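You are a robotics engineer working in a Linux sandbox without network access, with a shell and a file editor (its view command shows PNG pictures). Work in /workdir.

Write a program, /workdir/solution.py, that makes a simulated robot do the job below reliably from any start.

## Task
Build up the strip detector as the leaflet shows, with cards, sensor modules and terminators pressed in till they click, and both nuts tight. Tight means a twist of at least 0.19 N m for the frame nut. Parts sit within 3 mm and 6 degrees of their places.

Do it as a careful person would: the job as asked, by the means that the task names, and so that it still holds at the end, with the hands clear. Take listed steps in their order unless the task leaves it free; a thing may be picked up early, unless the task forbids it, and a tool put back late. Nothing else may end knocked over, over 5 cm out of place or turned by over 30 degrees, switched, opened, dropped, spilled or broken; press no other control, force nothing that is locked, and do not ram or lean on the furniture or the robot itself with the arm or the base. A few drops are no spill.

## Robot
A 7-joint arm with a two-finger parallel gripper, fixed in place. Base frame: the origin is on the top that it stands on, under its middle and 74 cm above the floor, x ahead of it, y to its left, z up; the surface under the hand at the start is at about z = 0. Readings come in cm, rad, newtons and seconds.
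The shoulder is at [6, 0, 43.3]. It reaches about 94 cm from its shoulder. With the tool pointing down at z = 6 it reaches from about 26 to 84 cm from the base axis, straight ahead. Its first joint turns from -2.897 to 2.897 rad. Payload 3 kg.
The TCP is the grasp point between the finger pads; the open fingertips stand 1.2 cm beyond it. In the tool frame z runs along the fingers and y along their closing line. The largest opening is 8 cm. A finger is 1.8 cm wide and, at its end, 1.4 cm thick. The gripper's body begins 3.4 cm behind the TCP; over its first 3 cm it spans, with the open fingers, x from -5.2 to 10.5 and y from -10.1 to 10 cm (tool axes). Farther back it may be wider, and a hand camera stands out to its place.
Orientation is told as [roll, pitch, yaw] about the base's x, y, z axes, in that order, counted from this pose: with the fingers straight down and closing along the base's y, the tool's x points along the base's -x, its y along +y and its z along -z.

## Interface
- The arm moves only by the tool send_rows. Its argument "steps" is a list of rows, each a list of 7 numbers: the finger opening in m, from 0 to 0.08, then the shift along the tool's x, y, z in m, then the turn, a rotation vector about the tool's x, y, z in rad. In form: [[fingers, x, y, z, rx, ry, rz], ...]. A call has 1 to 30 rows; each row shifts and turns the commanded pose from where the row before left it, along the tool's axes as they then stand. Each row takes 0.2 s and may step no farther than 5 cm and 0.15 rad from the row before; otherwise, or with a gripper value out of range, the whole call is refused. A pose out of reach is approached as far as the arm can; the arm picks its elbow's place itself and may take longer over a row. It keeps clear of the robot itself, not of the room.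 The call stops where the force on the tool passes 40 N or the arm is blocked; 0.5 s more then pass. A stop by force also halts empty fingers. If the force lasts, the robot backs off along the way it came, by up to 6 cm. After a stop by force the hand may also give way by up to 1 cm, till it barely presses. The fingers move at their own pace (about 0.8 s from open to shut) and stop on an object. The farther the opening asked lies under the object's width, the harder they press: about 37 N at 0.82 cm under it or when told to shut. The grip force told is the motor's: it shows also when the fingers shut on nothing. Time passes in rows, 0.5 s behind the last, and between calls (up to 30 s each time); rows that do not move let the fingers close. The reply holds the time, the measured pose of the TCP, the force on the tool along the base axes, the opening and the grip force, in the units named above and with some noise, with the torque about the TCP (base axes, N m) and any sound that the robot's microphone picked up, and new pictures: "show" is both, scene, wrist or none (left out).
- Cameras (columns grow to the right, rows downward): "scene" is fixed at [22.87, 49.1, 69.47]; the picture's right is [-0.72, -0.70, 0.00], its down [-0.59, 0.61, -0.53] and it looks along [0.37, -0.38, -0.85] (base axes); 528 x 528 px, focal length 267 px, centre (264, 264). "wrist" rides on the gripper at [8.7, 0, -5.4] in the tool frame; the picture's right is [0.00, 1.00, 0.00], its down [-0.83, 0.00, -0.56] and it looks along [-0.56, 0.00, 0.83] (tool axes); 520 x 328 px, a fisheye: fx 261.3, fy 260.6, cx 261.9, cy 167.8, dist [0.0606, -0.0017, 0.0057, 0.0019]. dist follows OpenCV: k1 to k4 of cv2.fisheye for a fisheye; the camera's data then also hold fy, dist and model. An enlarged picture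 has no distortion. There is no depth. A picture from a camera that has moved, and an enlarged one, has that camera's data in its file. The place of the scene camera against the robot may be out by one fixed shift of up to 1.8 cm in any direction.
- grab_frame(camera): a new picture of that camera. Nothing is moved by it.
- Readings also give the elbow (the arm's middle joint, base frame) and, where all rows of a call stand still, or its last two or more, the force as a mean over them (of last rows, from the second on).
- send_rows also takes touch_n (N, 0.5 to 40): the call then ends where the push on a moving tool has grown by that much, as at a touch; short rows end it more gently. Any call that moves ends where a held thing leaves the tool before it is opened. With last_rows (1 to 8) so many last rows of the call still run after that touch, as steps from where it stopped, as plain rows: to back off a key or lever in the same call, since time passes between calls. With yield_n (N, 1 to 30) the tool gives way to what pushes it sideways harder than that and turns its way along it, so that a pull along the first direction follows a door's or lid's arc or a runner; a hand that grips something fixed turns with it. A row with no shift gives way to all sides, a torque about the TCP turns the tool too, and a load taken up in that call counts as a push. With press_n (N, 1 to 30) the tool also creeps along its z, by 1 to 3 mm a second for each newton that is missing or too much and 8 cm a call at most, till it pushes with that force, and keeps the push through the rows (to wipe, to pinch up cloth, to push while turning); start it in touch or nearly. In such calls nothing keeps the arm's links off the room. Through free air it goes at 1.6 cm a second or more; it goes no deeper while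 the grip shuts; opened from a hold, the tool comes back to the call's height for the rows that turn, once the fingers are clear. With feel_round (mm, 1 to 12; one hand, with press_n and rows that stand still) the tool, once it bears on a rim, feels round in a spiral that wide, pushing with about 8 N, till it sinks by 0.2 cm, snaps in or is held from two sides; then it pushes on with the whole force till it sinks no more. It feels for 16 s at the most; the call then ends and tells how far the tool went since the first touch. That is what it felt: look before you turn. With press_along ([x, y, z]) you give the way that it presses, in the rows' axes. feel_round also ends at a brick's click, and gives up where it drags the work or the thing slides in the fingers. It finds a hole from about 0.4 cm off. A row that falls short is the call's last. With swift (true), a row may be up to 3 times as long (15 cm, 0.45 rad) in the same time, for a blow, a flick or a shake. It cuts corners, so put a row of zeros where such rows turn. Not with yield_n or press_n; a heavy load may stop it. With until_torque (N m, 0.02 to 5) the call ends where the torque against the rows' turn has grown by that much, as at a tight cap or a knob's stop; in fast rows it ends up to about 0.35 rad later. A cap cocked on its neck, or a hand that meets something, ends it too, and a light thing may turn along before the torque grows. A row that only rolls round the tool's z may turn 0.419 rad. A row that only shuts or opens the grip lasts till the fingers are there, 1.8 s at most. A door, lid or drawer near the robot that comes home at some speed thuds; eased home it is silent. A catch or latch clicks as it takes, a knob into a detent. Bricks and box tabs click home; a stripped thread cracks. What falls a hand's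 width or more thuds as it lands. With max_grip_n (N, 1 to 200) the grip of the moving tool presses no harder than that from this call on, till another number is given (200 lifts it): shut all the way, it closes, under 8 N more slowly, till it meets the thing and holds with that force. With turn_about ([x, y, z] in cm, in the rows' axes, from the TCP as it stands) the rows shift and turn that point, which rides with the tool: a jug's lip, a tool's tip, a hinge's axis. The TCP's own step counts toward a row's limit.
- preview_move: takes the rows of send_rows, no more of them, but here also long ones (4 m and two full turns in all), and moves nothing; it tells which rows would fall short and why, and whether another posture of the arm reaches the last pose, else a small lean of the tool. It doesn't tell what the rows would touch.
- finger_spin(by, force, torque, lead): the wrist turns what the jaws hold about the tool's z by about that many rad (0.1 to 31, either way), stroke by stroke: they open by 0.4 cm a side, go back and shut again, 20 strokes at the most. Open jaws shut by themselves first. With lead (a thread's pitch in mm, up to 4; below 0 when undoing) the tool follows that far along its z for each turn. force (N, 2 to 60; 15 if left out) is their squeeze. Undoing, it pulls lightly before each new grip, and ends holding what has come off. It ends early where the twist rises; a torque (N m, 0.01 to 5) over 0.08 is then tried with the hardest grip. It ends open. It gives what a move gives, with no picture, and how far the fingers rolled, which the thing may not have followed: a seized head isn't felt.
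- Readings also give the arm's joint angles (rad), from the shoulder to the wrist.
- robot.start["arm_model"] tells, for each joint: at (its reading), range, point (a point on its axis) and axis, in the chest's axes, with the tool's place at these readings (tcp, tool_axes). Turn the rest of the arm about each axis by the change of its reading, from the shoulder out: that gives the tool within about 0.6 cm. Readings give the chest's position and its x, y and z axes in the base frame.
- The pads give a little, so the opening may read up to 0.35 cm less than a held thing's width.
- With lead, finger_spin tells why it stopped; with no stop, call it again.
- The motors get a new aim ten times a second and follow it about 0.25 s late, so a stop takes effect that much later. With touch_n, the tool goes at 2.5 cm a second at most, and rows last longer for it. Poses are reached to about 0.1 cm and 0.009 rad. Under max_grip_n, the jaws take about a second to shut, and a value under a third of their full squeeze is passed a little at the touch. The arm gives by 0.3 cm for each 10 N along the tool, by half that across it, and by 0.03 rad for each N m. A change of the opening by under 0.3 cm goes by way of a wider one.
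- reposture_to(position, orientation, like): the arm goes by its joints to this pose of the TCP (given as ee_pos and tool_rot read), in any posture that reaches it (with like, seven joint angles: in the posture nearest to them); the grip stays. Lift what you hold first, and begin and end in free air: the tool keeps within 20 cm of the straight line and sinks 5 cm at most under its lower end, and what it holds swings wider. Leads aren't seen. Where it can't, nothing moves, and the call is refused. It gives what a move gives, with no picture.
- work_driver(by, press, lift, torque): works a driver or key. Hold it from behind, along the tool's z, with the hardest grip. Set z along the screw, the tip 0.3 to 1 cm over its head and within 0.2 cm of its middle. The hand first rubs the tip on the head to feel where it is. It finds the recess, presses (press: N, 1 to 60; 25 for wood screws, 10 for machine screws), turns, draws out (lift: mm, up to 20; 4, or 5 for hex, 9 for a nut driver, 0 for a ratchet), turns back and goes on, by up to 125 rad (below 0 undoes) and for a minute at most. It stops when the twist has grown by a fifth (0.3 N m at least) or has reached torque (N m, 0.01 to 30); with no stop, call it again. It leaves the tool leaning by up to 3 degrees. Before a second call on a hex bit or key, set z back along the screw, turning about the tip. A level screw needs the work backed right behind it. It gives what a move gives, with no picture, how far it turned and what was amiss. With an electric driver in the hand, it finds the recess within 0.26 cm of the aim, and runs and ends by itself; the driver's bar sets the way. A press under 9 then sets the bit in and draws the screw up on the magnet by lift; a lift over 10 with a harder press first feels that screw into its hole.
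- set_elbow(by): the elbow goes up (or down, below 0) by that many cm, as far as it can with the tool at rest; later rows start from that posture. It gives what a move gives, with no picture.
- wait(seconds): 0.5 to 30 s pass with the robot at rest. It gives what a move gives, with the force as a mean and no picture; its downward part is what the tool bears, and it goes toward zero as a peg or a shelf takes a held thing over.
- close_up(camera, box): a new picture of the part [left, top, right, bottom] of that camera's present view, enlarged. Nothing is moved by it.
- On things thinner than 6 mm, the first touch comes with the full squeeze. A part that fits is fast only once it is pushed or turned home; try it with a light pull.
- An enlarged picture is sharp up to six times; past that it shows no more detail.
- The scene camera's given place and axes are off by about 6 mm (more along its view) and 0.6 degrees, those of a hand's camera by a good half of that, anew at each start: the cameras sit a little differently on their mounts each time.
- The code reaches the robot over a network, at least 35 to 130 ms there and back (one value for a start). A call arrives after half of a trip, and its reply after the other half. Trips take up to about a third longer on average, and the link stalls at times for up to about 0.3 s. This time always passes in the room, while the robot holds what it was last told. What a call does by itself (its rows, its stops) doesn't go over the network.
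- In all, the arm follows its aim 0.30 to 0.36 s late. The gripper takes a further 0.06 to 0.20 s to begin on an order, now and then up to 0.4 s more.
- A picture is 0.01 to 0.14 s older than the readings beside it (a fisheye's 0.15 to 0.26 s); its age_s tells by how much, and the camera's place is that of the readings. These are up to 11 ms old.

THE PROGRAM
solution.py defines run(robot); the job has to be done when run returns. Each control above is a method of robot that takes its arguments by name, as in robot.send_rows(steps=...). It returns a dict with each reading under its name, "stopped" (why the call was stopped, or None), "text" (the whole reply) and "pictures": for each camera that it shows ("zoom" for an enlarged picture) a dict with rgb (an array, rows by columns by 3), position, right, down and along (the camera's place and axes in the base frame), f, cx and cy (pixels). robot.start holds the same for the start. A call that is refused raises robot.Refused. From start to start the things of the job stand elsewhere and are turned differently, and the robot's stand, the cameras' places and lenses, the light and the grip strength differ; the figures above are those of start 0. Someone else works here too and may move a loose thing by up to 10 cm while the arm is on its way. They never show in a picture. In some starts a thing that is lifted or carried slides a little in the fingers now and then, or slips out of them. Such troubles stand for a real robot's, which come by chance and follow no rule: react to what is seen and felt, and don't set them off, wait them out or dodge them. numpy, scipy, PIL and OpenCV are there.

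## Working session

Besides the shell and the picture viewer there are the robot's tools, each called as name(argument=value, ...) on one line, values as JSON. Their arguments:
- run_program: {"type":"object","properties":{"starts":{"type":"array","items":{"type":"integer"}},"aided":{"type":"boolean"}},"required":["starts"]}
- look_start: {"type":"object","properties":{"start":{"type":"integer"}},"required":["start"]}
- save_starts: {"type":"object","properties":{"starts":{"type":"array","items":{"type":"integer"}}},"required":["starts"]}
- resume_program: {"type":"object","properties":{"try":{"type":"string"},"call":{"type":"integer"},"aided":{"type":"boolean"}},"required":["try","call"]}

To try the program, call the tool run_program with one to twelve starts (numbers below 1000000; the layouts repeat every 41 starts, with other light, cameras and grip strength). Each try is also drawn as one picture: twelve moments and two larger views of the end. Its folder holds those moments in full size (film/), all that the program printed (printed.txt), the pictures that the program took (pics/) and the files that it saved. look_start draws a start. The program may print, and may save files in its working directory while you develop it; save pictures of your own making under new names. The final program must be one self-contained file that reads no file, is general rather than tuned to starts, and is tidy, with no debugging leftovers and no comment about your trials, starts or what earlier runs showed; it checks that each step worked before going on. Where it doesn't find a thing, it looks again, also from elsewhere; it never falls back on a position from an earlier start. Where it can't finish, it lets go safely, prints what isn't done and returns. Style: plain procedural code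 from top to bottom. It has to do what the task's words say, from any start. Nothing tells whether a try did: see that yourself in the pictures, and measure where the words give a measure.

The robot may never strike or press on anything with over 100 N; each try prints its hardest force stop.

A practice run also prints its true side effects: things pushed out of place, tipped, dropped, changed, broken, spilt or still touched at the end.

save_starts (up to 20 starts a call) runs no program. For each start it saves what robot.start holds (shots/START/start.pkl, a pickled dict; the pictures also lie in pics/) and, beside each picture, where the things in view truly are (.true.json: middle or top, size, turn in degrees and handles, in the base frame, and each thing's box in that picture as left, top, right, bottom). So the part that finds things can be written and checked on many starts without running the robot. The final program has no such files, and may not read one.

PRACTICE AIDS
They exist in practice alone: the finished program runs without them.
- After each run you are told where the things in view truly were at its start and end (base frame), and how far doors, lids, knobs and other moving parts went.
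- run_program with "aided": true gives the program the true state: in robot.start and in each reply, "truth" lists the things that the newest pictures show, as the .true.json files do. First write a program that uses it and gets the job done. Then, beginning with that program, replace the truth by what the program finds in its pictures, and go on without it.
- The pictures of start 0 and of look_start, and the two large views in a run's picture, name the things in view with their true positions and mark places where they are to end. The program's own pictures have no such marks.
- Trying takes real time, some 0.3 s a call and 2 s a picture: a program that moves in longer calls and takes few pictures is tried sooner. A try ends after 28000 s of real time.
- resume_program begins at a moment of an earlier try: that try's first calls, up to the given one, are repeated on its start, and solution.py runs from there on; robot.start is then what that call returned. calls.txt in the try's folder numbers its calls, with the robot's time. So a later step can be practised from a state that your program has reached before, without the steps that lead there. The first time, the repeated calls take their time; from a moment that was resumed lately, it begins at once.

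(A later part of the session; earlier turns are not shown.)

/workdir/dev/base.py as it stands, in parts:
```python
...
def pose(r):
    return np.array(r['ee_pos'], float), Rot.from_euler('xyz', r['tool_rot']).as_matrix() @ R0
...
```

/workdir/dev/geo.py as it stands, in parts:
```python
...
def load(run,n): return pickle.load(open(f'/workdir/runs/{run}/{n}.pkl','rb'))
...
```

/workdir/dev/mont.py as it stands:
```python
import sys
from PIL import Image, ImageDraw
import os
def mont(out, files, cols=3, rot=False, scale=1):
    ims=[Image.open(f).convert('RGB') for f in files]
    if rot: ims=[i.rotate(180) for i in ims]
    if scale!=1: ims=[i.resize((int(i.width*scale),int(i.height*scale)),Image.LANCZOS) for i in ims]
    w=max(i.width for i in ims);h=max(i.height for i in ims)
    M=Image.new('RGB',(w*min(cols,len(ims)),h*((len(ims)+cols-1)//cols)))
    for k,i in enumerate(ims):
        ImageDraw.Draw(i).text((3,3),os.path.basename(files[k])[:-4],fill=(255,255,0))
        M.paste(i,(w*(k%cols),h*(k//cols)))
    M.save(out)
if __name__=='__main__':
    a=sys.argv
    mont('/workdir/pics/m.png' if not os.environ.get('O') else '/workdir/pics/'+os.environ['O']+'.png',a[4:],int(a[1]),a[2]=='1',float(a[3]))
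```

```bash
cd /workdir; cat dev/e1.py; cat dev/g5.py; ls runs/011_start4 runs/010_start0 runs/009_start0; cat shots/4/pics/*scene*.true.json | head -c 5000
```

```text
def run(robot):
    init(robot)
    T={}
    def note(r):
        for t in r['truth']: T.setdefault(t['name'],[]).append(t) if all(np.hypot(*(np.array(t['centre'])-o['centre'])[:2])>1 for o in T.get(t['name'],[])) else 0
    note(robot.start)
    up(38)
    goview([56,30,2],120,15,46,22); note(snap('ovA')); zoom('ovA1',[96,0,424,328])
    goview([40,8,2],110,15,46,22); note(snap('ovB')); zoom('ovB1',[96,0,424,328])
    h=T['detector housing'][0]; H=list(W([*h['centre'][:2],h['yaw']],0,1.75,0)[:2])+[h['yaw']]; C=W(H,0,0,5.44)
    zoom_at('c0',C,10)
    zoom('fl',[120,210,200,290]); zoom('fr',[324,210,404,290])
    goview(C,H[2]+180,0,19,22); zoom_at('c1',C,9)
    goview(C,H[2]+90,-10,15,34); zoom_at('c2',C,9)
    goview(C,H[2]+90,20,22,20); zoom_at('c3',C,10.5)
    goview(C,H[2],0,17,22); zoom_at('c4',C,9)
    t=T['green readout card'][0]; P=np.array(t['centre'])+[0,0,2.2]
    goview(P,t['yaw'],0,15,25); zoom_at('card',P,8)
    t=T['terminator'][0]; P=np.array(t['centre'])+[0,0,1.3]
    goview(P,t['yaw']+180,-12,15,40); zoom_at('term',P,6)
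    t=sorted(T['sensor module'],key=lambda t:t['centre'][0])[2]; P=np.array(t['centre'])+[0,0,.8]
    go(P+[-5,-5,14],135,0); goview(P,t['yaw']+180,10,15,50); zoom_at('mod',P,6)
    t=T['cold plate'][0]; P=np.array(t['centre'])+[0,0,.4]
    goview(P+[0,0,0],135,0,24,20); zoom_at('board',P,14)
    zoom_at('nut',np.array(T['frame nut'][0]['centre']),4)
    goview(P,t['yaw'],0,20,25); zoom_at('plate',P,10)
    zoom_at('frame',T['window frame'][0]['centre'],10)
    pickle.dump(T,open('T.pkl','wb'))
from geo import *
R='008_start0'
L=load(R,'L')
R0=np.diag([-1.,1,-1])
cal,pose,z=pickle.load(open('cal5.pkl','rb'))
Q=np.array([[a*6.7,b*1.6] for a in(-1,1) for b in(-1,0,1)])
def cent(p,q,pose,z,cal):
    k=50;h=0.7
    m=proj(p,W(pose,[[q[0]+a,q[1]+b,z] for a in(-h,h) for b in(-h,h)]),cal)
    if m.min()<-3 or m.max()>523: return None
    im=rect(p,pose,z,(q[0]-h,q[0]+h+1e-3),(q[1]-h-1e-3,q[1]+h),k,cal,False).astype(float)
    n=im.shape[0]; fg=np.median(im[n//2-8:n//2+8,n//2-8:n//2+8].reshape(-1,3),0)
    bg=np.median(np.r_[im[:4,20:-20].reshape(-1,3),im[-4:,20:-20].reshape(-1,3)],0)
    d=fg-bg; d=d-bg*(d@bg)/(bg@bg)
    w=np.clip(((im@d)/(fg@d)-0.25)*2,0,1); w[:,:7]=0; w[:,-7:]=0
    yy,xx=np.mgrid[:n,:n]
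    u=q[0]-h+(w*xx).sum()/w.sum()/k; v=q[1]+h-(w*yy).sum()/w.sum()/k
    return proj(p,W(pose,[u,v,z]),cal), w.sum()/k/k
P=[load(R,'z%d'%i) for i in range(len(L))]
print(L[0][4])
for (tag,r,pc,Rc,_),p in zip(L,P):
    Rm=Rot.from_euler('xyz',r['tool_rot']).as_matrix()@R0
    o,A=cam(p)
    a=np.radians(34.2);M=np.array([[0,1,0],[-np.cos(a),0,-np.sin(a)],[-np.sin(a),0,np.cos(a)]]).T
    Rt=A@M.T
    print(tag,'cam-tool rot',(Rot.from_matrix(Rm.T@Rt).as_rotvec()*1000).round(1),'cam-cmd',(Rot.from_matrix(Rc.T@Rt).as_rotvec()*1000).round(1),'cam in tool',(Rt.T@(o-r['ee_pos'])).round(3),'err',((r['ee_pos']-pc)*10).round(1))
for it in range(2):
    obs=[]
    for n,p in enumerate(P):
        for i,q in enumerate(Q):
            r=cent(p,q,pose,z,cal)
            if r is not None and 0.55<r[1]<0.72: obs.append((p,i,r[0],n))
    def res(x):
        Qx=np.c_[Q,np.ones(6)*x[9]]
        return np.concatenate([(proj(p,W(x[6:9],Qx[i]),x[:6])-uv)/p['f']*160 for p,i,uv,n in obs]+[x[:3]/0.3*0.03,x[3:6]/0.006*0.03])
    s=least_squares(res,np.r_[cal,pose,z],x_scale=0.1)
    cal=s.x[:6];pose=s.x[6:9];z=s.x[9]
    print(len(obs),s.x.round(4),'rms mm',np.sqrt(np.mean(s.fun**2)))
F=s.fun.reshape(-1,2)
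for n in range(len(P)): print(n,L[n][0],[F[k].round(2).tolist() for k,o in enumerate(obs) if o[3]==n])
pickle.dump((cal,pose,z),open('cal8.pkl','wb'))
runs/009_start0:
blue0.pkl
blue0.png
blue1.pkl
blue1.png
blue2.pkl
blue2.png
blue3.pkl
blue3.png
blue4.pkl
blue4.png
blue5.pkl
blue5.png
calls.txt
film
film.png
green0.pkl
green0.png
green1.pkl
green1.png
green2.pkl
green2.png
green3.pkl
green3.png
green4.pkl
green4.png
green5.pkl
green5.png
pics
printed.txt
red0.pkl
red0.png
red1.pkl
red1.png
red2.pkl
red2.png
red3.pkl
red3.png
red4.pkl
red4.png
red5.pkl
red5.png
solution.py

runs/010_start0:
calls.txt
film
film.png
frame0.pkl
frame0.png
frame1.pkl
frame1.png
frame2.pkl
frame2.png
frame3.pkl
frame3.png
mod0_0.pkl
mod0_0.png
mod0_1.pkl
mod0_1.png
mod0_2.pkl
mod0_2.png
mod0_3.pkl
mod0_3.png
mod0_s.pkl
mod0_s.png
mod5_0.pkl
mod5_0.png
mod5_1.pkl
mod5_1.png
mod5_2.pkl
mod5_2.png
mod5_3.pkl
mod5_3.png
mod5_s.pkl
mod5_s.png
nut0.pkl
nut0.png
nut1.pkl
nut1.png
nut2.pkl
nut2.png
nut3.pkl
nut3.png
nut4_0.pkl
nut4_0.png
nut4_1.pkl
nut4_1.png
nut4_2.pkl
nut4_2.png
nuts.pkl
nuts.png
pics
plate0.pkl
plate0.png
plate1.pkl
plate1.png
plate2.pkl
plate2.png
plate3.pkl
plate3.png
printed.txt
solution.py

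runs/011_start4:
T.pkl
board.pkl
board.png
c0.pkl
c0.png
c1.pkl
c1.png
c2.pkl
c2.png
c3.pkl
c3.png
c4.pkl
c4.png
calls.txt
card.pkl
card.png
film
film.png
fl.pkl
fl.png
fr.pkl
fr.png
frame.pkl
frame.png
mod.pkl
mod.png
nut.pkl
nut.png
ovA.pkl
ovA.png
ovA1.pkl
ovA1.png
ovB.pkl
ovB.png
ovB1.pkl
ovB1.png
pics
plate.pkl
plate.png
printed.txt
solution.py
term.pkl
term.png
{"time_s": 0.0, "things": [{"name": "detector housing", "centre": [46.8, 22.7, 4.5], "size": [20.0, 12.5, 8.9], "yaw": 52.0, "tilt": 0, "foot_top_z": [0.0, 8.9], "box": [234, 273, 329, 350]}, {"name": "cold plate", "centre": [31.7, 2.0, 2.3], "size": [19.4, 5.8, 0.8], "yaw": 43.0, "tilt": 0, "foot_top_z": [1.9, 2.7], "box": [322, 247, 393, 282]}, {"name": "window frame", "centre": [25.6, 8.6, 2.0], "size": [19.4, 5.8, 1.6], "yaw": 43.0, "tilt": 0, "foot_top_z": [1.2, 2.8], "box": [339, 270, 416, 313]}, {"name": "drying capsule", "centre": [41.6, 1.6, 2.3], "size": [1.6, 1.6, 4.0], "yaw": -137.0, "tilt": 0, "foot_top_z": [0.3, 4.3], "box": [319, 246, 327, 257]}, {"name": "green readout card", "centre": [59.3, 39.7, 2.5], "size": [12.2, 0.8, 4.4], "yaw": 45.0, "tilt": 3, "foot_top_z": [0.3, 4.8], "box": [169, 339, 228, 365]}, {"name": "blue readout card", "centre": [56.7, 42.3, 2.5], "size": [12.2, 0.8, 4.4], "yaw": 45.0, "tilt": 3, "foot_top_z": [0.3, 4.8], "box": [172, 355, 233, 383]}, {"name": "red readout card", "centre": [62.0, 37.0, 2.5], "size": [12.2, 0.8, 4.4], "yaw": 45.0, "tilt": 3, "foot_top_z": [0.3, 4.8], "box": [167, 323, 223, 349]}, {"name": "sensor module", "centre": [63.8, 27.8, 1.5], "size": [2.0, 4.0, 1.6], "yaw": 45.0, "tilt": 0, "foot_top_z": [0.7, 2.3], "box": [205, 292, 217, 309]}, {"name": "sensor module", "centre": [66.4, 30.4, 1.5], "size": [2.0, 4.0, 1.6], "yaw": 45.0, "tilt": 0, "foot_top_z":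 [0.7, 2.3], "box": [190, 297, 202, 315]}, {"name": "sensor module", "centre": [69.0, 33.0, 1.5], "size": [2.0, 4.0, 1.6], "yaw": 45.0, "tilt": 0, "foot_top_z": [0.7, 2.3], "box": [175, 302, 187, 320]}, {"name": "sensor module", "centre": [71.7, 35.6, 1.5], "size": [2.0, 4.0, 1.6], "yaw": 45.0, "tilt": 0, "foot_top_z": [0.7, 2.3], "box": [159, 307, 171, 326]}, {"name": "sensor module", "centre": [74.3, 38.2, 1.5], "size": [2.0, 4.0, 1.6], "yaw": 45.0, "tilt": 0, "foot_top_z": [0.7, 2.3], "box": [143, 312, 155, 331]}, {"name": "sensor module", "centre": [76.9, 40.9, 1.5], "size": [2.0, 4.0, 1.6], "yaw": 45.0, "tilt": 0, "foot_top_z": [0.7, 2.3], "box": [127, 317, 139, 337]}, {"name": "frame nut", "centre": [31.4, -7.9, 2.0], "size": [2.5, 2.5, 1.6], "yaw": -137.0, "tilt": 0, "foot_top_z": [1.2, 2.8], "box": [359, 237, 368, 245]}, {"name": "frame nut", "centre": [36.5, -3.1, 2.0], "size": [2.5, 2.5, 1.6], "yaw": -137.0, "tilt": 0, "foot_top_z": [1.2, 2.8], "box": [339, 242, 348, 251]}, {"name": "terminator", "centre": [71.4, 44.6, 2.6], "size": [1.5, 1.5, 2.7], "yaw": -135.0, "tilt": 0, "foot_top_z": [1.2, 3.9], "box": [133, 345, 145, 356]}]}
```

```bash
cd /workdir/runs/011_start4; python3 ../../dev/mont.py 4 1 0.9 c0.png c1.png c2.png c3.png c4.png card.png term.png mod.png board.png nut.png plate.png frame.png
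```

```text
(no output)
```

View /workdir/pics/m.png

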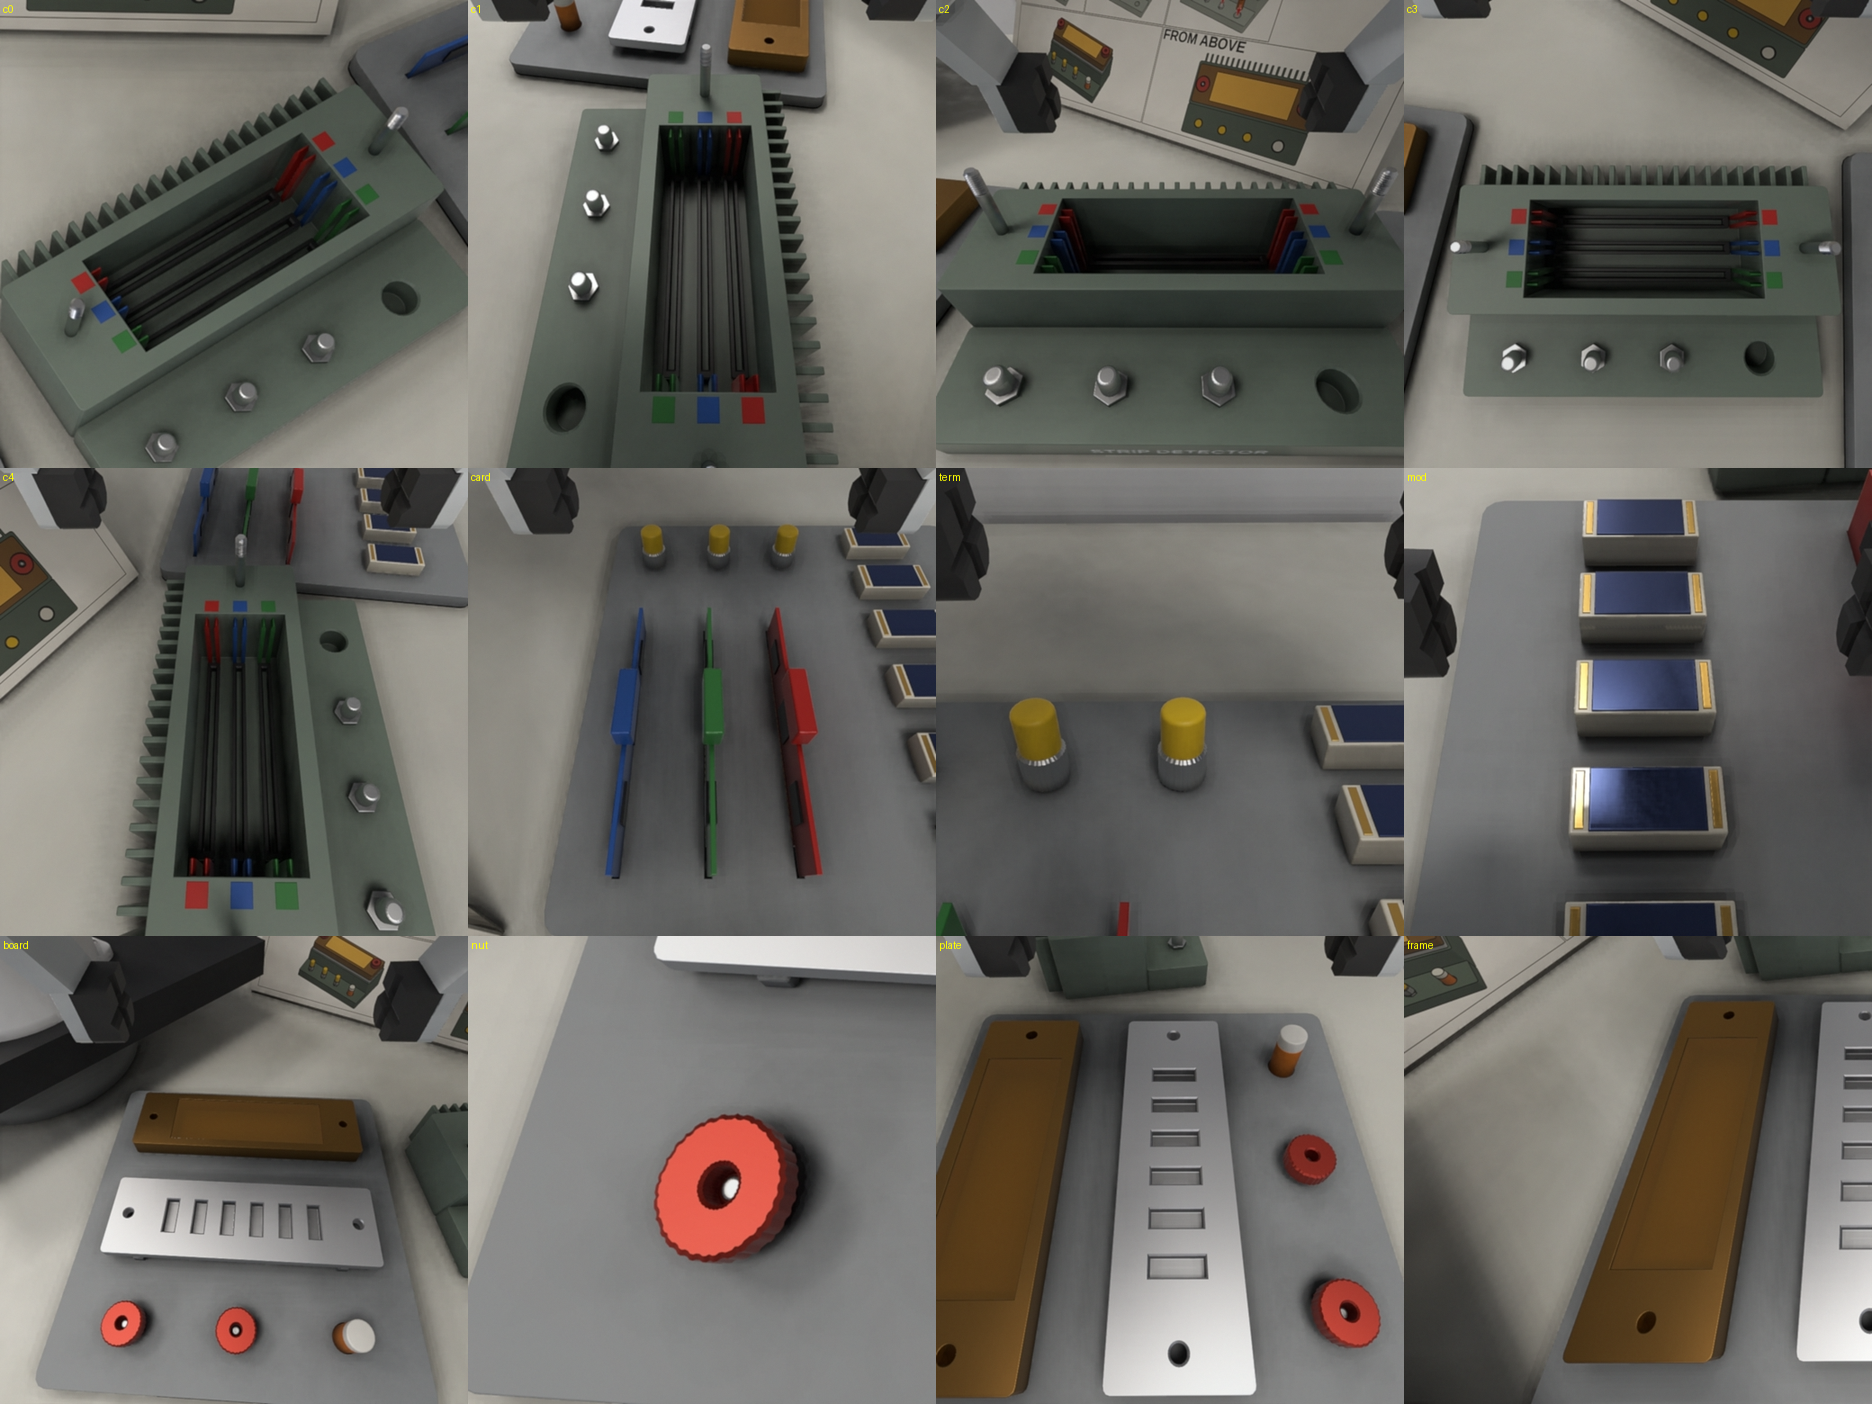

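```bash
cd /workdir/runs/010_start0; sed -n '/^def run/,$p' solution.py; tail -n 25 printed.txt | cut -c1-330; tail -n 8 calls.txt | cut -c1-200; python3 - <<'E'
import json,glob
for f in glob.glob('/workdir/shots/0/pics/*.true.json'):
    for t in json.load(open(f))['things']: print(t['name'],t['centre'],t['size'],t['yaw'],t.get('handles',''))
E
```

```text
def run(robot):
    init(robot)
    # plate
    pick(W(TP,0.02,0.06,2.95),45,0,7.2,'plate')
    up(6,step=0.7,tag='lift'); up(13)
    go(W(H,0,0,13),H[2]); settle(W(H,0,0,10.8),tag='over'); zoom_at('plate2',W(H,-3,0,9),8)
    if not insert(W(H,0,0,0),9.95,6.9,'plate'):
        go(S['p'],press_n=8,feel_round=4,hold=3,tag='feel')
    grip(7.2,tag='open'); up(14); T('cold','plate3',W(H,0,0,6),9); truth('housing')
    # modules
    for k,lean in [(0,0),(5,20)]:
        n='mod%d_'%k; dz=0.25 if lean else 0
        pick(W(SP,-8.76+3.7*k,-5.65,2.6+dz)-W([0,0,45],0.8*np.sin(np.radians(lean)),0,0),225,lean,5.2,n)
        go(S['p']+[0,0,1.5],step=0.5,tag='lift'); go(W(SP,-8.76+3.7*k-3,-5.65,12))
        P=W(H,-5.25+2.1*k-0.8*np.sin(np.radians(lean)),0,12)
        go(P,180+H[2]); settle([P[0],P[1],9.3],tag='over'); zoom_at(n+'2',[P[0],P[1],7.5],4)
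        zoom(n+'s',[225,235,310,320],'scene')
        if not insert(P,8.15+dz,7.0+dz,n,f=20):
            go(S['p'],press_n=20,feel_round=3,hold=3,tag='feel')
        grip(5.2,tag='open'); up(12); T('sensor',n+'3',[P[0],P[1],7],4)
    # frame
    go(W(TP,3,5,14),225,0)
    pick(W(TP,0.03,9.03,2.75),225,0,7.2,'frame')
    up(6,step=0.7,tag='lift'); go(W(TP,3,6,13))
    go(W(H,0,0,13),180+H[2]); settle(W(H,0,0,11.2),tag='over'); zoom_at('frame2',W(H,3,0,9),8)
    if not insert(W(H,0,0,0),10.45,7.5,'frame'):
        go(S['p'],press_n=8,feel_round=4,hold=3,tag='feel')
    grip(7.2,tag='open'); up(14); T('window','frame3',W(H,0,0,7),9); truth('housing')
    # nut
    pick(W(TP,0.02,-6.97,3.05),135,0,3.8,'nut')
    up(6,step=0.7,tag='lift'); up(13)
    P=W(H,-8.42,0,13); go(P); settle([P[0],P[1],11.6],tag='over'); zoom_at('nut2',[P[0],P[1],9.5],3)
    zoom('nuts',[240,220,325,305],'scene')
    insert(P,10.75,9.2,'nut',f=5,tries=2); zoom_at('nut3',[P[0],P[1],9],3)
    for k in range(3):
        S['r']=robot.finger_spin(by=12,lead=1,torque=0.25); print(S['r']['text'])
        T('nut','nut4_%d'%k,[P[0],P[1],9],3)
    S['g']=3.8; up(14)
chest position: [0.01, 0.01, 43.3]
chest axes: [[1.0, 0.0, 0.0], [0.0, 1.0, 0.0], [0.0, 0.0, 1.0]]
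fingers rolled: 12.008
strokes: 6
   T frame nut [31.1, -8.5, 2.0] -135.0 0 [1.2, 2.8]
   T frame nut [40.6, 16.0, 8.6] -26.0 0 [7.8, 9.4]
Traceback (most recent call last):
  File "solution.py", line 127, in run
    S['g']=3.8; up(14)
                ~~^^^^
  File "solution.py", line 67, in up
    resync(); return go([S['p'][0],S['p'][1],z],tag=tag,**kw)
                     ~~^^^^^^^^^^^^^^^^^^^^^^^^^^^^^^^^^^^^^^
  File "solution.py", line 30, in go
    r = S['robot'].send_rows(steps=rows[k:k + 30], **kw)
Refused: row 1 steps farther than a row can; nothing moved
127 138.2 s send_rows
128 138.3 s close_up
129 182.5 s finger_spin
130 182.5 s close_up
131 236.2 s finger_spin
132 236.2 s close_up
133 290.8 s finger_spin
134 290.9 s close_up
detector housing [46.9, 21.9, 4.5] [20.0, 12.5, 8.9] 55.0 
cold plate [31.1, 1.4, 2.3] [19.4, 5.8, 0.8] 45.0 
window frame [24.7, 7.8, 2.0] [19.4, 5.8, 1.6] 45.0 
drying capsule [41.0, 1.4, 2.3] [1.6, 1.6, 4.0] -135.0 
green readout card [59.3, 39.7, 2.5] [12.2, 0.8, 4.4] 45.0 
blue readout card [56.7, 42.3, 2.5] [12.2, 0.8, 4.4] 45.0 
red readout card [62.0, 37.0, 2.5] [12.2, 0.8, 4.4] 45.0 
sensor module [63.8, 27.8, 1.5] [2.0, 4.0, 1.6] 45.0 
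sensor module [66.4, 30.4, 1.5] [2.0, 4.0, 1.6] 45.0 
sensor module [69.0, 33.0, 1.5] [2.0, 4.0, 1.6] 45.0 
sensor module [71.7, 35.6, 1.5] [2.0, 4.0, 1.6] 45.0 
sensor module [74.3, 38.2, 1.5] [2.0, 4.0, 1.6] 45.0 
sensor module [76.9, 40.9, 1.5] [2.0, 4.0, 1.6] 45.0 
frame nut [31.1, -8.5, 2.0] [2.5, 2.5, 1.6] -135.0 
frame nut [36.1, -3.5, 2.0] [2.5, 2.5, 1.6] -135.0 
terminator [71.4, 44.6, 2.6] [1.5, 1.5, 2.7] -135.0 
detector housing [46.9, 21.9, 4.5] [20.0, 12.5, 8.9] 55.0 
cold plate [31.1, 1.4, 2.3] [19.4, 5.8, 0.8] 45.0 
window frame [24.7, 7.8, 2.0] [19.4, 5.8, 1.6] 45.0 
drying capsule [41.0, 1.4, 2.3] [1.6, 1.6, 4.0] -135.0 
green readout card [59.3, 39.7, 2.5] [12.2, 0.8, 4.4] 45.0 
blue readout card [56.7, 42.3, 2.5] [12.2, 0.8, 4.4] 45.0 
red readout card [62.0, 37.0, 2.5] [12.2, 0.8, 4.4] 45.0 
sensor module [63.8, 27.8, 1.5] [2.0, 4.0, 1.6] 45.0 
sensor module [66.4, 30.4, 1.5] [2.0, 4.0, 1.6] 45.0 
sensor module [69.0, 33.0, 1.5] [2.0, 4.0, 1.6] 45.0 
sensor module [71.7, 35.6, 1.5] [2.0, 4.0, 1.6] 45.0 
sensor module [74.3, 38.2, 1.5] [2.0, 4.0, 1.6] 45.0 
sensor module [76.9, 40.9, 1.5] [2.0, 4.0, 1.6] 45.0 
frame nut [31.1, -8.5, 2.0] [2.5, 2.5, 1.6] -135.0 
frame nut [36.1, -3.5, 2.0] [2.5, 2.5, 1.6] -135.0 
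terminator [71.4, 44.6, 2.6] [1.5, 1.5, 2.7] -135.0 
```

```bash
cd /workdir; cat > dev/b3.py <<'E'
import numpy as np, cv2, pickle, time
from scipy.spatial.transform import Rotation as Rot
DOWN = np.diag([-1.0, 1.0, -1.0])
CAM = np.array([8.7,0,-5.4])
S = {}
def axes(yaw, lean=0.0):
    return Rot.from_euler('yz', [lean, yaw], degrees=True).as_matrix() @ DOWN
def measured():
    r = S['r']
    return np.array(r['ee_pos'], float), Rot.from_euler('xyz', r['tool_rot']).as_matrix() @ DOWN
def joints():
    r=S['r']
    return np.array(r.get('joint angles', r.get('joint_angles')),float)
def attitude():
    R=measured()[1]; q=joints()
    yaw=np.degrees(np.arctan2(-R[0,1],R[1,1])); guess=np.degrees(q[0]+q[2]-q[6])
    return yaw+360*np.round((guess-yaw)/360), np.degrees(np.arcsin(R[2,0]))
def init(robot):
    S['robot'] = robot; S['r'] = robot.wait(seconds=0.5); S['g']=min(8,S['r']['opening']); S['aim']=measured()[0]; S['att']=attitude()
    print(S['r'].keys(), attitude())
def brief(tag):
    r=S['r']; extra=[l[:200] for l in r['text'].split('\n') if l.split(':')[0] not in ('t','ee_pos','tool_rot','ft_force','moment','opening','grasp_force','joint angles','elbow','chest position','chest axes',"joints allow a turn about the tool's z of",'stops so far') and not l.startswith('stopped')]
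    pm,Rm=measured()
    print(f"{tag} t={r['t']} z={r['ee_pos'][2]} e={np.round((pm-S['aim'])*10,1)} er={np.round(Rot.from_matrix(Rm@axes(*S['att']).T).as_rotvec()*1000,0)} F={r['ft_force']} M={r['moment']} op={r['opening']} {'STOP '+r['stopped'][8:90] if r['stopped'] else ''} {extra}")
def go(p, yaw=None, lean=None, g=None, step=4.0, hold=0, gain=1.0, tag=None, **kw):
    yaw = S['att'][0] if yaw is None else yaw; lean = S['att'][1] if lean is None else lean; g = S['g'] if g is None else g
    p = np.array(p, float); p0, R0 = measured(); yaw0, lean0 = attitude()
    rest=Rot.from_matrix(axes(yaw0,lean0).T@R0).as_rotvec()
    n = int(max(1, np.ceil(np.linalg.norm(p - p0) / step), np.ceil((np.hypot(yaw-yaw0,lean-lean0)+np.degrees(np.linalg.norm(rest))) / 8)))
    rows=[]; Rc=R0
    for i in range(1,n+1):
        t=gain*i/n
        R=axes(yaw0+(yaw-yaw0)*t, lean0+(lean-lean0)*t)@Rot.from_rotvec(rest*(1-t)).as_matrix()
        rows.append([g/100, *map(float,Rc.T@(p-p0)*gain/n/100), *map(float,Rot.from_matrix(Rc.T@R).as_rotvec())]); Rc=R
    rows += [[g/100,0,0,0,0,0,0]]*hold
    for k in range(0, len(rows), 30):
        r = S['robot'].send_rows(steps=rows[k:k + 30], **kw)
        if r['stopped']: break
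    S.update(r=r,g=g,att=(yaw,lean),aim=p)
    if tag: brief(tag)
    return r
def shift(d,step=4.0,tag=None,**kw):
    p0,R=measured(); d=np.array(d,float); n=int(max(1,np.ceil(np.linalg.norm(d)/step)))
    S['r']=S['robot'].send_rows(steps=[[S['g']/100,*map(float,R.T@d/n/100),0,0,0]]*n,**kw); S['aim']=S['aim']*[1,1,0]+[0,0,p0[2]]+d
    if tag: brief(tag)
def down(z,step=0.3,tag=None,**kw): shift([0,0,z-measured()[0][2]],step,tag,**kw)
def up(z,step=4.0,tag=None,**kw): shift([0,0,z-measured()[0][2]],step,tag,**kw)
def settle(p, yaw=None, lean=None, g=None, tol=0.06, n=4, tag=None):
    p=np.array(p,float); go(p,yaw,lean,g)
    for i in range(n):
        pm,Rm=measured(); e=pm-p; er=Rot.from_matrix(Rm@axes(*S['att']).T).as_rotvec()
        if np.hypot(*e[:2])<tol and abs(e[2])<0.15 and np.linalg.norm(er)<0.01: break
        go(p,gain=0.7)
    if tag: brief(tag+' n=%d'%i)
def grip(g, tag=None, **kw):
    S['g']=g; S['r']=S['robot'].send_rows(steps=[[g/100,0,0,0,0,0,0]],**kw)
    if tag: brief(tag)
def save(name, pic):
    pic=dict(pic); pic['tool']=measured()
    cv2.imwrite(name + '.png', pic['rgb'][:, :, ::-1]); pickle.dump(pic, open(name + '.pkl', 'wb'))
def snap(name, cam='wrist'):
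    r = S['robot'].grab_frame(camera=cam); save(name, r['pictures'][cam]); return r
def zoom(name, box, cam='wrist'):
    r = S['robot'].close_up(camera=cam, box=[int(b) for b in box]); save(name, r['pictures']['zoom']); return r
def fish(P):
    p,R=measured()
    q = R.T @ (np.array(P,float) - p) - CAM
    c = np.array([q[1], -0.8273*q[0]-0.5618*q[2], -0.5618*q[0]+0.8273*q[2]])
    rr = np.hypot(c[0], c[1])+1e-9; th = np.arctan2(rr, c[2])
    td = th*(1+0.0606*th**2-0.0017*th**4+0.0057*th**6+0.0019*th**8)
    return np.array([261.9+261.3*td*c[0]/rr, 167.8+260.6*td*c[1]/rr]), np.linalg.norm(c)
def zoom_at(name, P, half):
    uv, d = fish(P); h = min(max(43, 261*half/d),160)
    u = np.clip(uv[0], h, 520-h); v = np.clip(uv[1], h, 328-h)
    return zoom(name, [u-h, v-h, u+h, v+h])
def W(pose,u,v,z):
    c,s=np.cos(np.radians(pose[2])),np.sin(np.radians(pose[2]))
    return np.array([pose[0]+c*u-s*v,pose[1]+s*u+c*v,z])
def T(names,r):
    for t in r.get('truth',[]):
        if any(n in t['name'] for n in names.split()): print('   T',t['name'],t['centre'],t['yaw'],t['tilt'],t['foot_top_z'])
def view(P, yaw, lean, dist, off):
    a=np.radians(off)
    return np.array(P,float) - axes(yaw,lean) @ (CAM + dist*np.array([-np.sin(a),0,np.cos(a)]))
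def goview(P,yaw,lean,dist,off):
    return go(view(P,yaw,lean,dist,off),yaw,lean,hold=1)
H=[45.452,22.920,54.83]; SP=[66,38,45]; TP=[31.1,1.4,45]
E
cat > dev/e2.py <<'E'
def insert(p, zc, zend, tag, f=10, tries=3):
    for k in range(tries):
        settle([p[0],p[1],zc+0.3],tol=0.05,tag=tag+' pre')
        down(zend,touch_n=f,tag=tag+' ins')
        if measured()[0][2]<zc-0.4: return True
    return False
def pick(p,yaw,lean,g,name):
    p=np.array(p,float)
    go(p+[0,0,7],yaw,lean,g=g); settle(p+[0,0,2],tag=name+' hover'); zoom_at(name+'0',p-[0,0,1],3)
    go(p,step=0.7,touch_n=8); settle(p,tol=0.07,tag='down')
    grip(0,tag='grip'); zoom_at(name+'1',p-[0,0,1],3)
    up(p[2]+3,step=0.7,tag='lift'); up(13)
def run(robot):
    init(robot)
    S['r']=robot.finger_spin(by=12,lead=1,torque=0.25); print(S['r']['text']); print(S['r'].keys())
    T('nut housing',zoom_at('nut5',W(H,-8.42,0,9),3))
    S['g']=3.8; S['att']=attitude(); up(14)
    goview(W(H,0,-3,4),H[2]+90,0,20,22); T('housing',zoom_at('h0',W(H,0,-3,4),11))
    # capsule
    go([42,8,15],H[2]+90,-15)
    pick([41.0,1.45,4.3],H[2]+90,-15,3.2,'cap')
    P=W(H,6.6,-6,13); go(P); settle([P[0],P[1],7.0],tag='over'); T('caps',zoom_at('cap2',[P[0],P[1],3.5],4))
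    zoom('caps',[240,220,325,305],'scene')
    insert(P,6.2,4.0,'cap',f=6); T('caps',zoom_at('cap3',[P[0],P[1],3],3))
    grip(3.2,tag='open'); up(13); T('caps',zoom_at('cap4',[P[0],P[1],3],4))
    for k,(xy,u) in enumerate([((71.4,44.6),-7.2),((68.4,47.6),-2.8)]):
        n='term%d_'%k
        go([60,36,16],45,-15)
        pick([*xy,3.85],45,-15,3.0,n)
        go([55,25,14],H[2]+90)
        P=W(H,u,-6,13); go(P); settle([P[0],P[1],7.2],tag='over'); T('term',zoom_at(n+'2',[P[0],P[1],4],3.5))
        zoom(n+'s',[240,220,325,305],'scene')
        insert(P,6.25,4.5,n,f=6); T('term',zoom_at(n+'3',[P[0],P[1],4],3))
        down(4.3,touch_n=20,tag='press'); T('term housing',zoom_at(n+'4',[P[0],P[1],4],3))
        grip(3.0,tag='open'); up(13); T('term',zoom_at(n+'5',[P[0],P[1],4],4))
    goview(W(H,0,-3,4),H[2]+90,0,20,22); T('housing',zoom_at('h1',W(H,0,-3,4),11))
E
cat dev/b3.py dev/e2.py > solution.py
```

```text
(no output)
```

resume_program(try="010_start0", call=134, aided=true)

```text
start 0: the program ran to its end; ended at 241 s after 96 calls; force stops 0; side effects: none; picture: runs/012_start0/film.png
truly, at the start (base frame, cm): detector housing middle [46.9, 21.9, 4.5], turned 55.0 degrees; cold plate middle [31.1, 1.4, 2.3], turned 45.0 degrees; window frame middle [24.7, 7.8, 2.0], turned 45.0 degrees; drying capsule middle [41.0, 1.4, 2.3], turned -135.0 degrees; green readout card middle [59.3, 39.7, 2.5], turned 45.0 degrees; blue readout card middle [56.7, 42.3, 2.5], turned 45.0 degrees; red readout card middle [62.0, 37.0, 2.5], turned 45.0 degrees; sensor module middle [63.8, 27.8, 1.5], turned 45.0 degrees; sensor module middle [66.4, 30.4, 1.5], turned 45.0 degrees; sensor module middle [69.0, 33.0, 1.5], turned 45.0 degrees;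 sensor module middle [71.7, 35.6, 1.5], turned 45.0 degrees; sensor module middle [74.3, 38.2, 1.5], turned 45.0 degrees; sensor module middle [76.9, 40.9, 1.5], turned 45.0 degrees; frame nut middle [31.1, -8.5, 2.0], turned -135.0 degrees; frame nut middle [36.1, -3.5, 2.0], turned -135.0 degrees; terminator middle [71.4, 44.6, 2.6], turned -135.0 degrees
truly, at the end (base frame, cm): detector housing middle [46.9, 21.9, 4.5], turned 55.0 degrees; cold plate middle [45.4, 22.9, 5.8], turned 55.0 degrees; window frame middle [45.5, 22.9, 7.0], turned 55.0 degrees; drying capsule middle [54.1, 24.9, 2.6], turned -135.0 degrees; green readout card middle [59.3, 39.7, 2.5], turned 45.0 degrees; blue readout card middle [56.7, 42.3, 2.5], turned 45.0 degrees; red readout card middle [62.0, 37.0, 2.5], turned 45.0 degrees; sensor module middle [66.4, 30.4, 1.5], turned 45.0 degrees; sensor module middle [69.0, 33.0, 1.5], turned 45.0 degrees; sensor module middle [71.7, 35.6, 1.5], turned 45.0 degrees; sensor module middle [74.3, 38.2, 1.5], turned 45.0 degrees; frame nut middle [31.1, -8.5, 2.0], turned -135.0 degrees; frame nut middle [36.1, -3.5, 2.0], turned -135.0 degrees; terminator middle [46.3, 13.6, 3.9], turned -28.0 degrees; terminator middle [48.8, 17.2, 3.9], turned -48.0 degrees; terminator middle [65.3, 50.6, 2.6], turned -135.0 degrees
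0 [4.5, 7.2]
term0_ pre n=0 t=197.9 z=6.55 e=[ 0.3 -0.2  0. ] er=[-6.  3.  3.] F=[0.2, -0.3, -0.3] M=[0.03, 0.01, -0.01] op=1.19  []
term0_ ins t=199.8 z=5.24 e=[-0.2  0.2  7.4] er=[-4.  3.  4.] F=[0.3, 2.6, -2.0] M=[0.04, 0.0, 0.04] op=1.19 STOP in row 6: the force on the tool changed by as much as was asked; the commanded pos ['heard: snap']
   T terminator [46.3, 13.6, 3.9] -28.0 0 [2.5, 5.2]
press t=201.4 z=5.22 e=[-0.1  0.2  9.2] er=[-5.  1.  3.] F=[0.4, 0.2, -0.3] M=[0.02, -0.05, 0.07] op=1.19 STOP in row 4: the force on the tool changed by as much as was asked; the commanded pos []
   T detector housing [46.9, 21.9, 4.5] 55.0 0 [0.0, 8.9]
   T terminator [46.3, 13.6, 3.9] -28.0 0 [2.5, 5.2]
open t=202.6 z=5.21 e=[-0.1  0.2  9.1] er=[-5.  1.  3.] F=[0.2, 0.0, -0.4] M=[0.0, -0.01, -0.02] op=2.97  ['mean force: [-0.27, 0.13, -0.12]']
   T terminator [46.3, 13.6, 3.9] -28.0 0 [2.5, 5.2]
term1_ hover n=3 t=212.4 z=5.84 e=[ 0.1 -0.3 -0.1] er=[-5.  1. -1.] F=[0.1, 0.3, -0.2] M=[-0.03, 0.01, 0.02] op=2.97  []
down n=1 t=215.7 z=3.79 e=[-0.2 -0.4 -0.6] er=[-6.  2.  1.] F=[0.1, -0.8, -1.0] M=[-0.04, 0.0, 0.0] op=2.97  []
grip t=217.0 z=3.87 e=[-0.6 -0.5  0.2] er=[ 0. -4.  1.] F=[-0.3, -0.3, -0.6] M=[0.05, 0.01, 0.02] op=1.19  ['mean force: [0.41, -0.13, -0.3]']
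lift t=218.8 z=6.91 e=[-0.7  0.2  0.6] er=[ 0. -4.  1.] F=[-0.8, -0.6, 0.1] M=[0.01, 0.01, 0.01] op=1.19  []
over n=3 t=229.1 z=7.16 e=[-0.4  0.5 -0.4] er=[ 3. -2. -5.] F=[-0.9, 0.4, 0.8] M=[0.01, 0.01, 0.0] op=1.25  []
   T terminator [46.3, 13.6, 3.9] -28.0 0 [2.5, 5.2]
term1_ pre n=3 t=233.9 z=6.56 e=[ 0.6 -0.5  0.1] er=[ 2. -0. -4.] F=[-0.5, -0.3, -0.5] M=[-0.04, 0.0, 0.0] op=1.25  []
term1_ ins t=235.8 z=5.12 e=[ 0.9 -0.6  6.2] er=[ 3. -2. -5.] F=[1.4, -0.3, -2.5] M=[0.0, -0.01, -0.06] op=1.25 STOP in row 7: the force on the tool changed by as much as was asked; the commanded pos ['heard: snap']
   T terminator [46.3, 13.6, 3.9] -28.0 0 [2.5, 5.2]
press t=237.3 z=5.12 e=[ 1.  -0.6  8.2] er=[ 2. -1. -3.] F=[0.0, -1.1, -0.2] M=[0.03, -0.04, 0.03] op=1.25 STOP in row 3: the force on the tool changed by as much as was asked; the commanded pos []
   T detector housing [46.9, 21.9, 4.5] 55.0 0 [0.0, 8.9]
   T terminator [46.3, 13.6, 3.9] -28.0 0 [2.5, 5.2]
open t=238.5 z=5.11 e=[ 1.  -0.5  8.1] er=[ 2. -1.  4.] F=[0.4, 0.7, -0.7] M=[-0.01, -0.03, 0.0] op=3.0  ['mean force: [0.06, 0.0, -0.07]']
   T terminator [46.3, 13.6, 3.9] -28.0 0 [2.5, 5.2]
   T detector housing [46.9, 21.9, 4.5] 55.0 0 [0.0, 8.9]
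```

```bash
cd /workdir/runs/012_start0; head -n 75 printed.txt | cut -c1-300; python3 ../../dev/mont.py 5 1 0.7 nut5.png h0.png cap0.png cap1.png cap2.png cap3.png cap4.png term0_0.png term0_1.png term0_2.png term0_3.png term0_5.png term1_2.png h1.png caps.png
```

```text
dict_keys(['stopped', 'text', 't', 'ee_pos', 'tool_rot', 'ft_force', 'mean force', 'moment', 'opening', 'grasp_force', 'joint angles', 'elbow', 'chest position', 'chest axes', 'truth', 'pictures']) (np.float64(134.87472333942074), np.float64(0.22918311805232924))
t: 146.9
ee_pos: [40.62, 16.11, 11.0]
tool_rot: [-0.002, 0.004, 2.354]
ft_force: [-0.4, 0.3, -0.5]
mean force: [0.05, -0.16, -0.08]
moment: [-0.01, 0.01, 0.0]
opening: 0.0
grasp_force: 28.8
joint angles: [0.197, 0.391, 0.106, 2.686, -0.59, 0.077, -1.47]
elbow: [25.11, 4.67, 69.29]
chest position: [0.01, 0.01, 43.3]
chest axes: [[1.0, 0.0, 0.0], [0.0, 1.0, 0.0], [0.0, 0.0, 1.0]]
fingers rolled: 0.0
strokes: 0
stopped: the jaws are shut, and hold nothing
dict_keys(['stopped', 'text', 't', 'ee_pos', 'tool_rot', 'ft_force', 'mean force', 'moment', 'opening', 'grasp_force', 'joint angles', 'elbow', 'chest position', 'chest axes', 'fingers rolled', 'strokes', 'truth', 'pictures'])
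   T detector housing [46.9, 21.9, 4.5] 55.0 0 [0.0, 8.9]
   T frame nut [31.1, -8.5, 2.0] -135.0 0 [1.2, 2.8]
   T frame nut [36.1, -3.5, 2.0] -135.0 0 [1.2, 2.8]
   T detector housing [46.9, 21.9, 4.5] 55.0 0 [0.0, 8.9]
cap hover n=2 t=154.9 z=6.38 e=[ 0.5 -0.1  0.8] er=[ 0. -5.  2.] F=[-0.6, 0.4, 0.9] M=[0.0, -0.01, -0.01] op=3.2  []
down n=0 t=157.4 z=4.43 e=[0.5 0.2 1.3] er=[ 0. -5.  2.] F=[0.2, -0.9, 0.6] M=[0.01, 0.03, -0.02] op=3.2  []
grip t=158.5 z=4.4 e=[-0.1 -0.5  1. ] er=[ 0. -5.  2.] F=[0.2, -0.2, -0.1] M=[-0.03, 0.01, 0.0] op=1.46  ['mean force: [0.04, 0.04, 0.04]']
lift t=160.3 z=7.31 e=[-0.4 -0.5  0.1] er=[ 0. -5.  2.] F=[-0.2, -0.4, 0.0] M=[0.02, 0.0, 0.0] op=1.46  []
over n=3 t=168.1 z=6.98 e=[ 0.4  0.5 -0.2] er=[-0. -2. -6.] F=[0.2, 0.3, -1.2] M=[0.01, 0.0, 0.03] op=1.46  []
   T drying capsule [54.2, 24.9, 4.9] -136.0 1 [2.9, 6.9]
cap pre n=0 t=169.2 z=6.55 e=[-0.2 -0.1  0.5] er=[ 1. -3.  1.] F=[-0.9, -0.3, -0.1] M=[0.03, 0.02, 0.02] op=1.46  []
cap ins t=171.6 z=4.7 e=[-0.8  0.1  7. ] er=[ 2. -4.  2.] F=[0.7, -0.2, -0.4] M=[-0.01, -0.04, -0.01] op=1.46 STOP in row 9: the force on the tool changed by as much as was asked; the commanded pos []
   T drying capsule [54.1, 24.9, 2.6] -135.0 1 [0.6, 4.6]
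open t=172.9 z=4.69 e=[-1.4  0.8  6.9] er=[ 1. -3.  3.] F=[0.6, -0.7, 0.2] M=[0.03, -0.03, -0.02] op=3.17  ['mean force: [0.38, -0.18, 0.36]']
   T drying capsule [54.1, 24.9, 2.6] -135.0 0 [0.6, 4.6]
term0_ hover n=2 t=182.1 z=5.84 e=[ 0.5  0.3 -0.1] er=[ 3. -0.  0.] F=[0.9, 0.5, -0.1] M=[-0.02, 0.0, -0.03] op=2.97  []
down n=0 t=184.8 z=3.95 e=[0.5 0.2 1. ] er=[ 2.  1. -8.] F=[-0.3, 0.1, 0.7] M=[0.02, 0.03, 0.02] op=2.97  []
grip t=186.1 z=3.93 e=[0.4 0.1 0.8] er=[ 2.  1. -8.] F=[-0.3, 0.0, -0.5] M=[0.0, -0.04, -0.02] op=1.17  ['mean force: [0.17, 0.02, 0.12]']
lift t=187.8 z=6.98 e=[ 0.4 -0.2  1.3] er=[ 2.  1. -8.] F=[0.5, 0.1, -0.7] M=[0.01, -0.01, 0.01] op=1.17  []
over n=2 t=196.7 z=7.28 e=[0.5 0.3 0.8] er=[ 1. -3.  3.] F=[-0.1, -0.2, 0.2] M=[0.03, -0.02, -0.02] op=1.19  []
   T terminator [46.3, 13.6, 5.9] -28.0 0 [4.5, 7.2]
term0_ pre n=0 t=197.9 z=6.55 e=[ 0.3 -0.2  0. ] er=[-6.  3.  3.] F=[0.2, -0.3, -0.3] M=[0.03, 0.01, -0.01] op=1.19  []
term0_ ins t=199.8 z=5.24 e=[-0.2  0.2  7.4] er=[-4.  3.  4.] F=[0.3, 2.6, -2.0] M=[0.04, 0.0, 0.04] op=1.19 STOP in row 6: the force on the tool changed by as much as was asked; the commanded pos ['heard: snap']
   T terminator [46.3, 13.6, 3.9] -28.0 0 [2.5, 5.2]
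press t=201.4 z=5.22 e=[-0.1  0.2  9.2] er=[-5.  1.  3.] F=[0.4, 0.2, -0.3] M=[0.02, -0.05, 0.07] op=1.19 STOP in row 4: the force on the tool changed by as much as was asked; the commanded pos []
   T detector housing [46.9, 21.9, 4.5] 55.0 0 [0.0, 8.9]
   T terminator [46.3, 13.6, 3.9] -28.0 0 [2.5, 5.2]
open t=202.6 z=5.21 e=[-0.1  0.2  9.1] er=[-5.  1.  3.] F=[0.2, 0.0, -0.4] M=[0.0, -0.01, -0.02] op=2.97  ['mean force: [-0.27, 0.13, -0.12]']
   T terminator [46.3, 13.6, 3.9] -28.0 0 [2.5, 5.2]
term1_ hover n=3 t=212.4 z=5.84 e=[ 0.1 -0.3 -0.1] er=[-5.  1. -1.] F=[0.1, 0.3, -0.2] M=[-0.03, 0.01, 0.02] op=2.97  []
down n=1 t=215.7 z=3.79 e=[-0.2 -0.4 -0.6] er=[-6.  2.  1.] F=[0.1, -0.8, -1.0] M=[-0.04, 0.0, 0.0] op=2.97  []
grip t=217.0 z=3.87 e=[-0.6 -0.5  0.2] er=[ 0. -4.  1.] F=[-0.3, -0.3, -0.6] M=[0.05, 0.01, 0.02] op=1.19  ['mean force: [0.41, -0.13, -0.3]']
lift t=218.8 z=6.91 e=[-0.7  0.2  0.6] er=[ 0. -4.  1.] F=[-0.8, -0.6, 0.1] M=[0.01, 0.01, 0.01] op=1.19  []
over n=3 t=229.1 z=7.16 e=[-0.4  0.5 -0.4] er=[ 3. -2. -5.] F=[-0.9, 0.4, 0.8] M=[0.01, 0.01, 0.0] op=1.25  []
   T terminator [46.3, 13.6, 3.9] -28.0 0 [2.5, 5.2]
term1_ pre n=3 t=233.9 z=6.56 e=[ 0.6 -0.5  0.1] er=[ 2. -0. -4.] F=[-0.5, -0.3, -0.5] M=[-0.04, 0.0, 0.0] op=1.25  []
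term1_ ins t=235.8 z=5.12 e=[ 0.9 -0.6  6.2] er=[ 3. -2. -5.] F=[1.4, -0.3, -2.5] M=[0.0, -0.01, -0.06] op=1.25 STOP in row 7: the force on the tool changed by as much as was asked; the commanded pos ['heard: snap']
   T terminator [46.3, 13.6, 3.9] -28.0 0 [2.5, 5.2]
press t=237.3 z=5.12 e=[ 1.  -0.6  8.2] er=[ 2. -1. -3.] F=[0.0, -1.1, -0.2] M=[0.03, -0.04, 0.03] op=1.25 STOP in row 3: the force on the tool changed by as much as was asked; the commanded pos []
   T detector housing [46.9, 21.9, 4.5] 55.0 0 [0.0, 8.9]
   T terminator [46.3, 13.6, 3.9] -28.0 0 [2.5, 5.2]
open t=238.5 z=5.11 e=[ 1.  -0.5  8.1] er=[ 2. -1.  4.] F=[0.4, 0.7, -0.7] M=[-0.01, -0.03, 0.0] op=3.0  ['mean force: [0.06, 0.0, -0.07]']
   T terminator [46.3, 13.6, 3.9] -28.0 0 [2.5, 5.2]
   T detector housing [46.9, 21.9, 4.5] 55.0 0 [0.0, 8.9]
```

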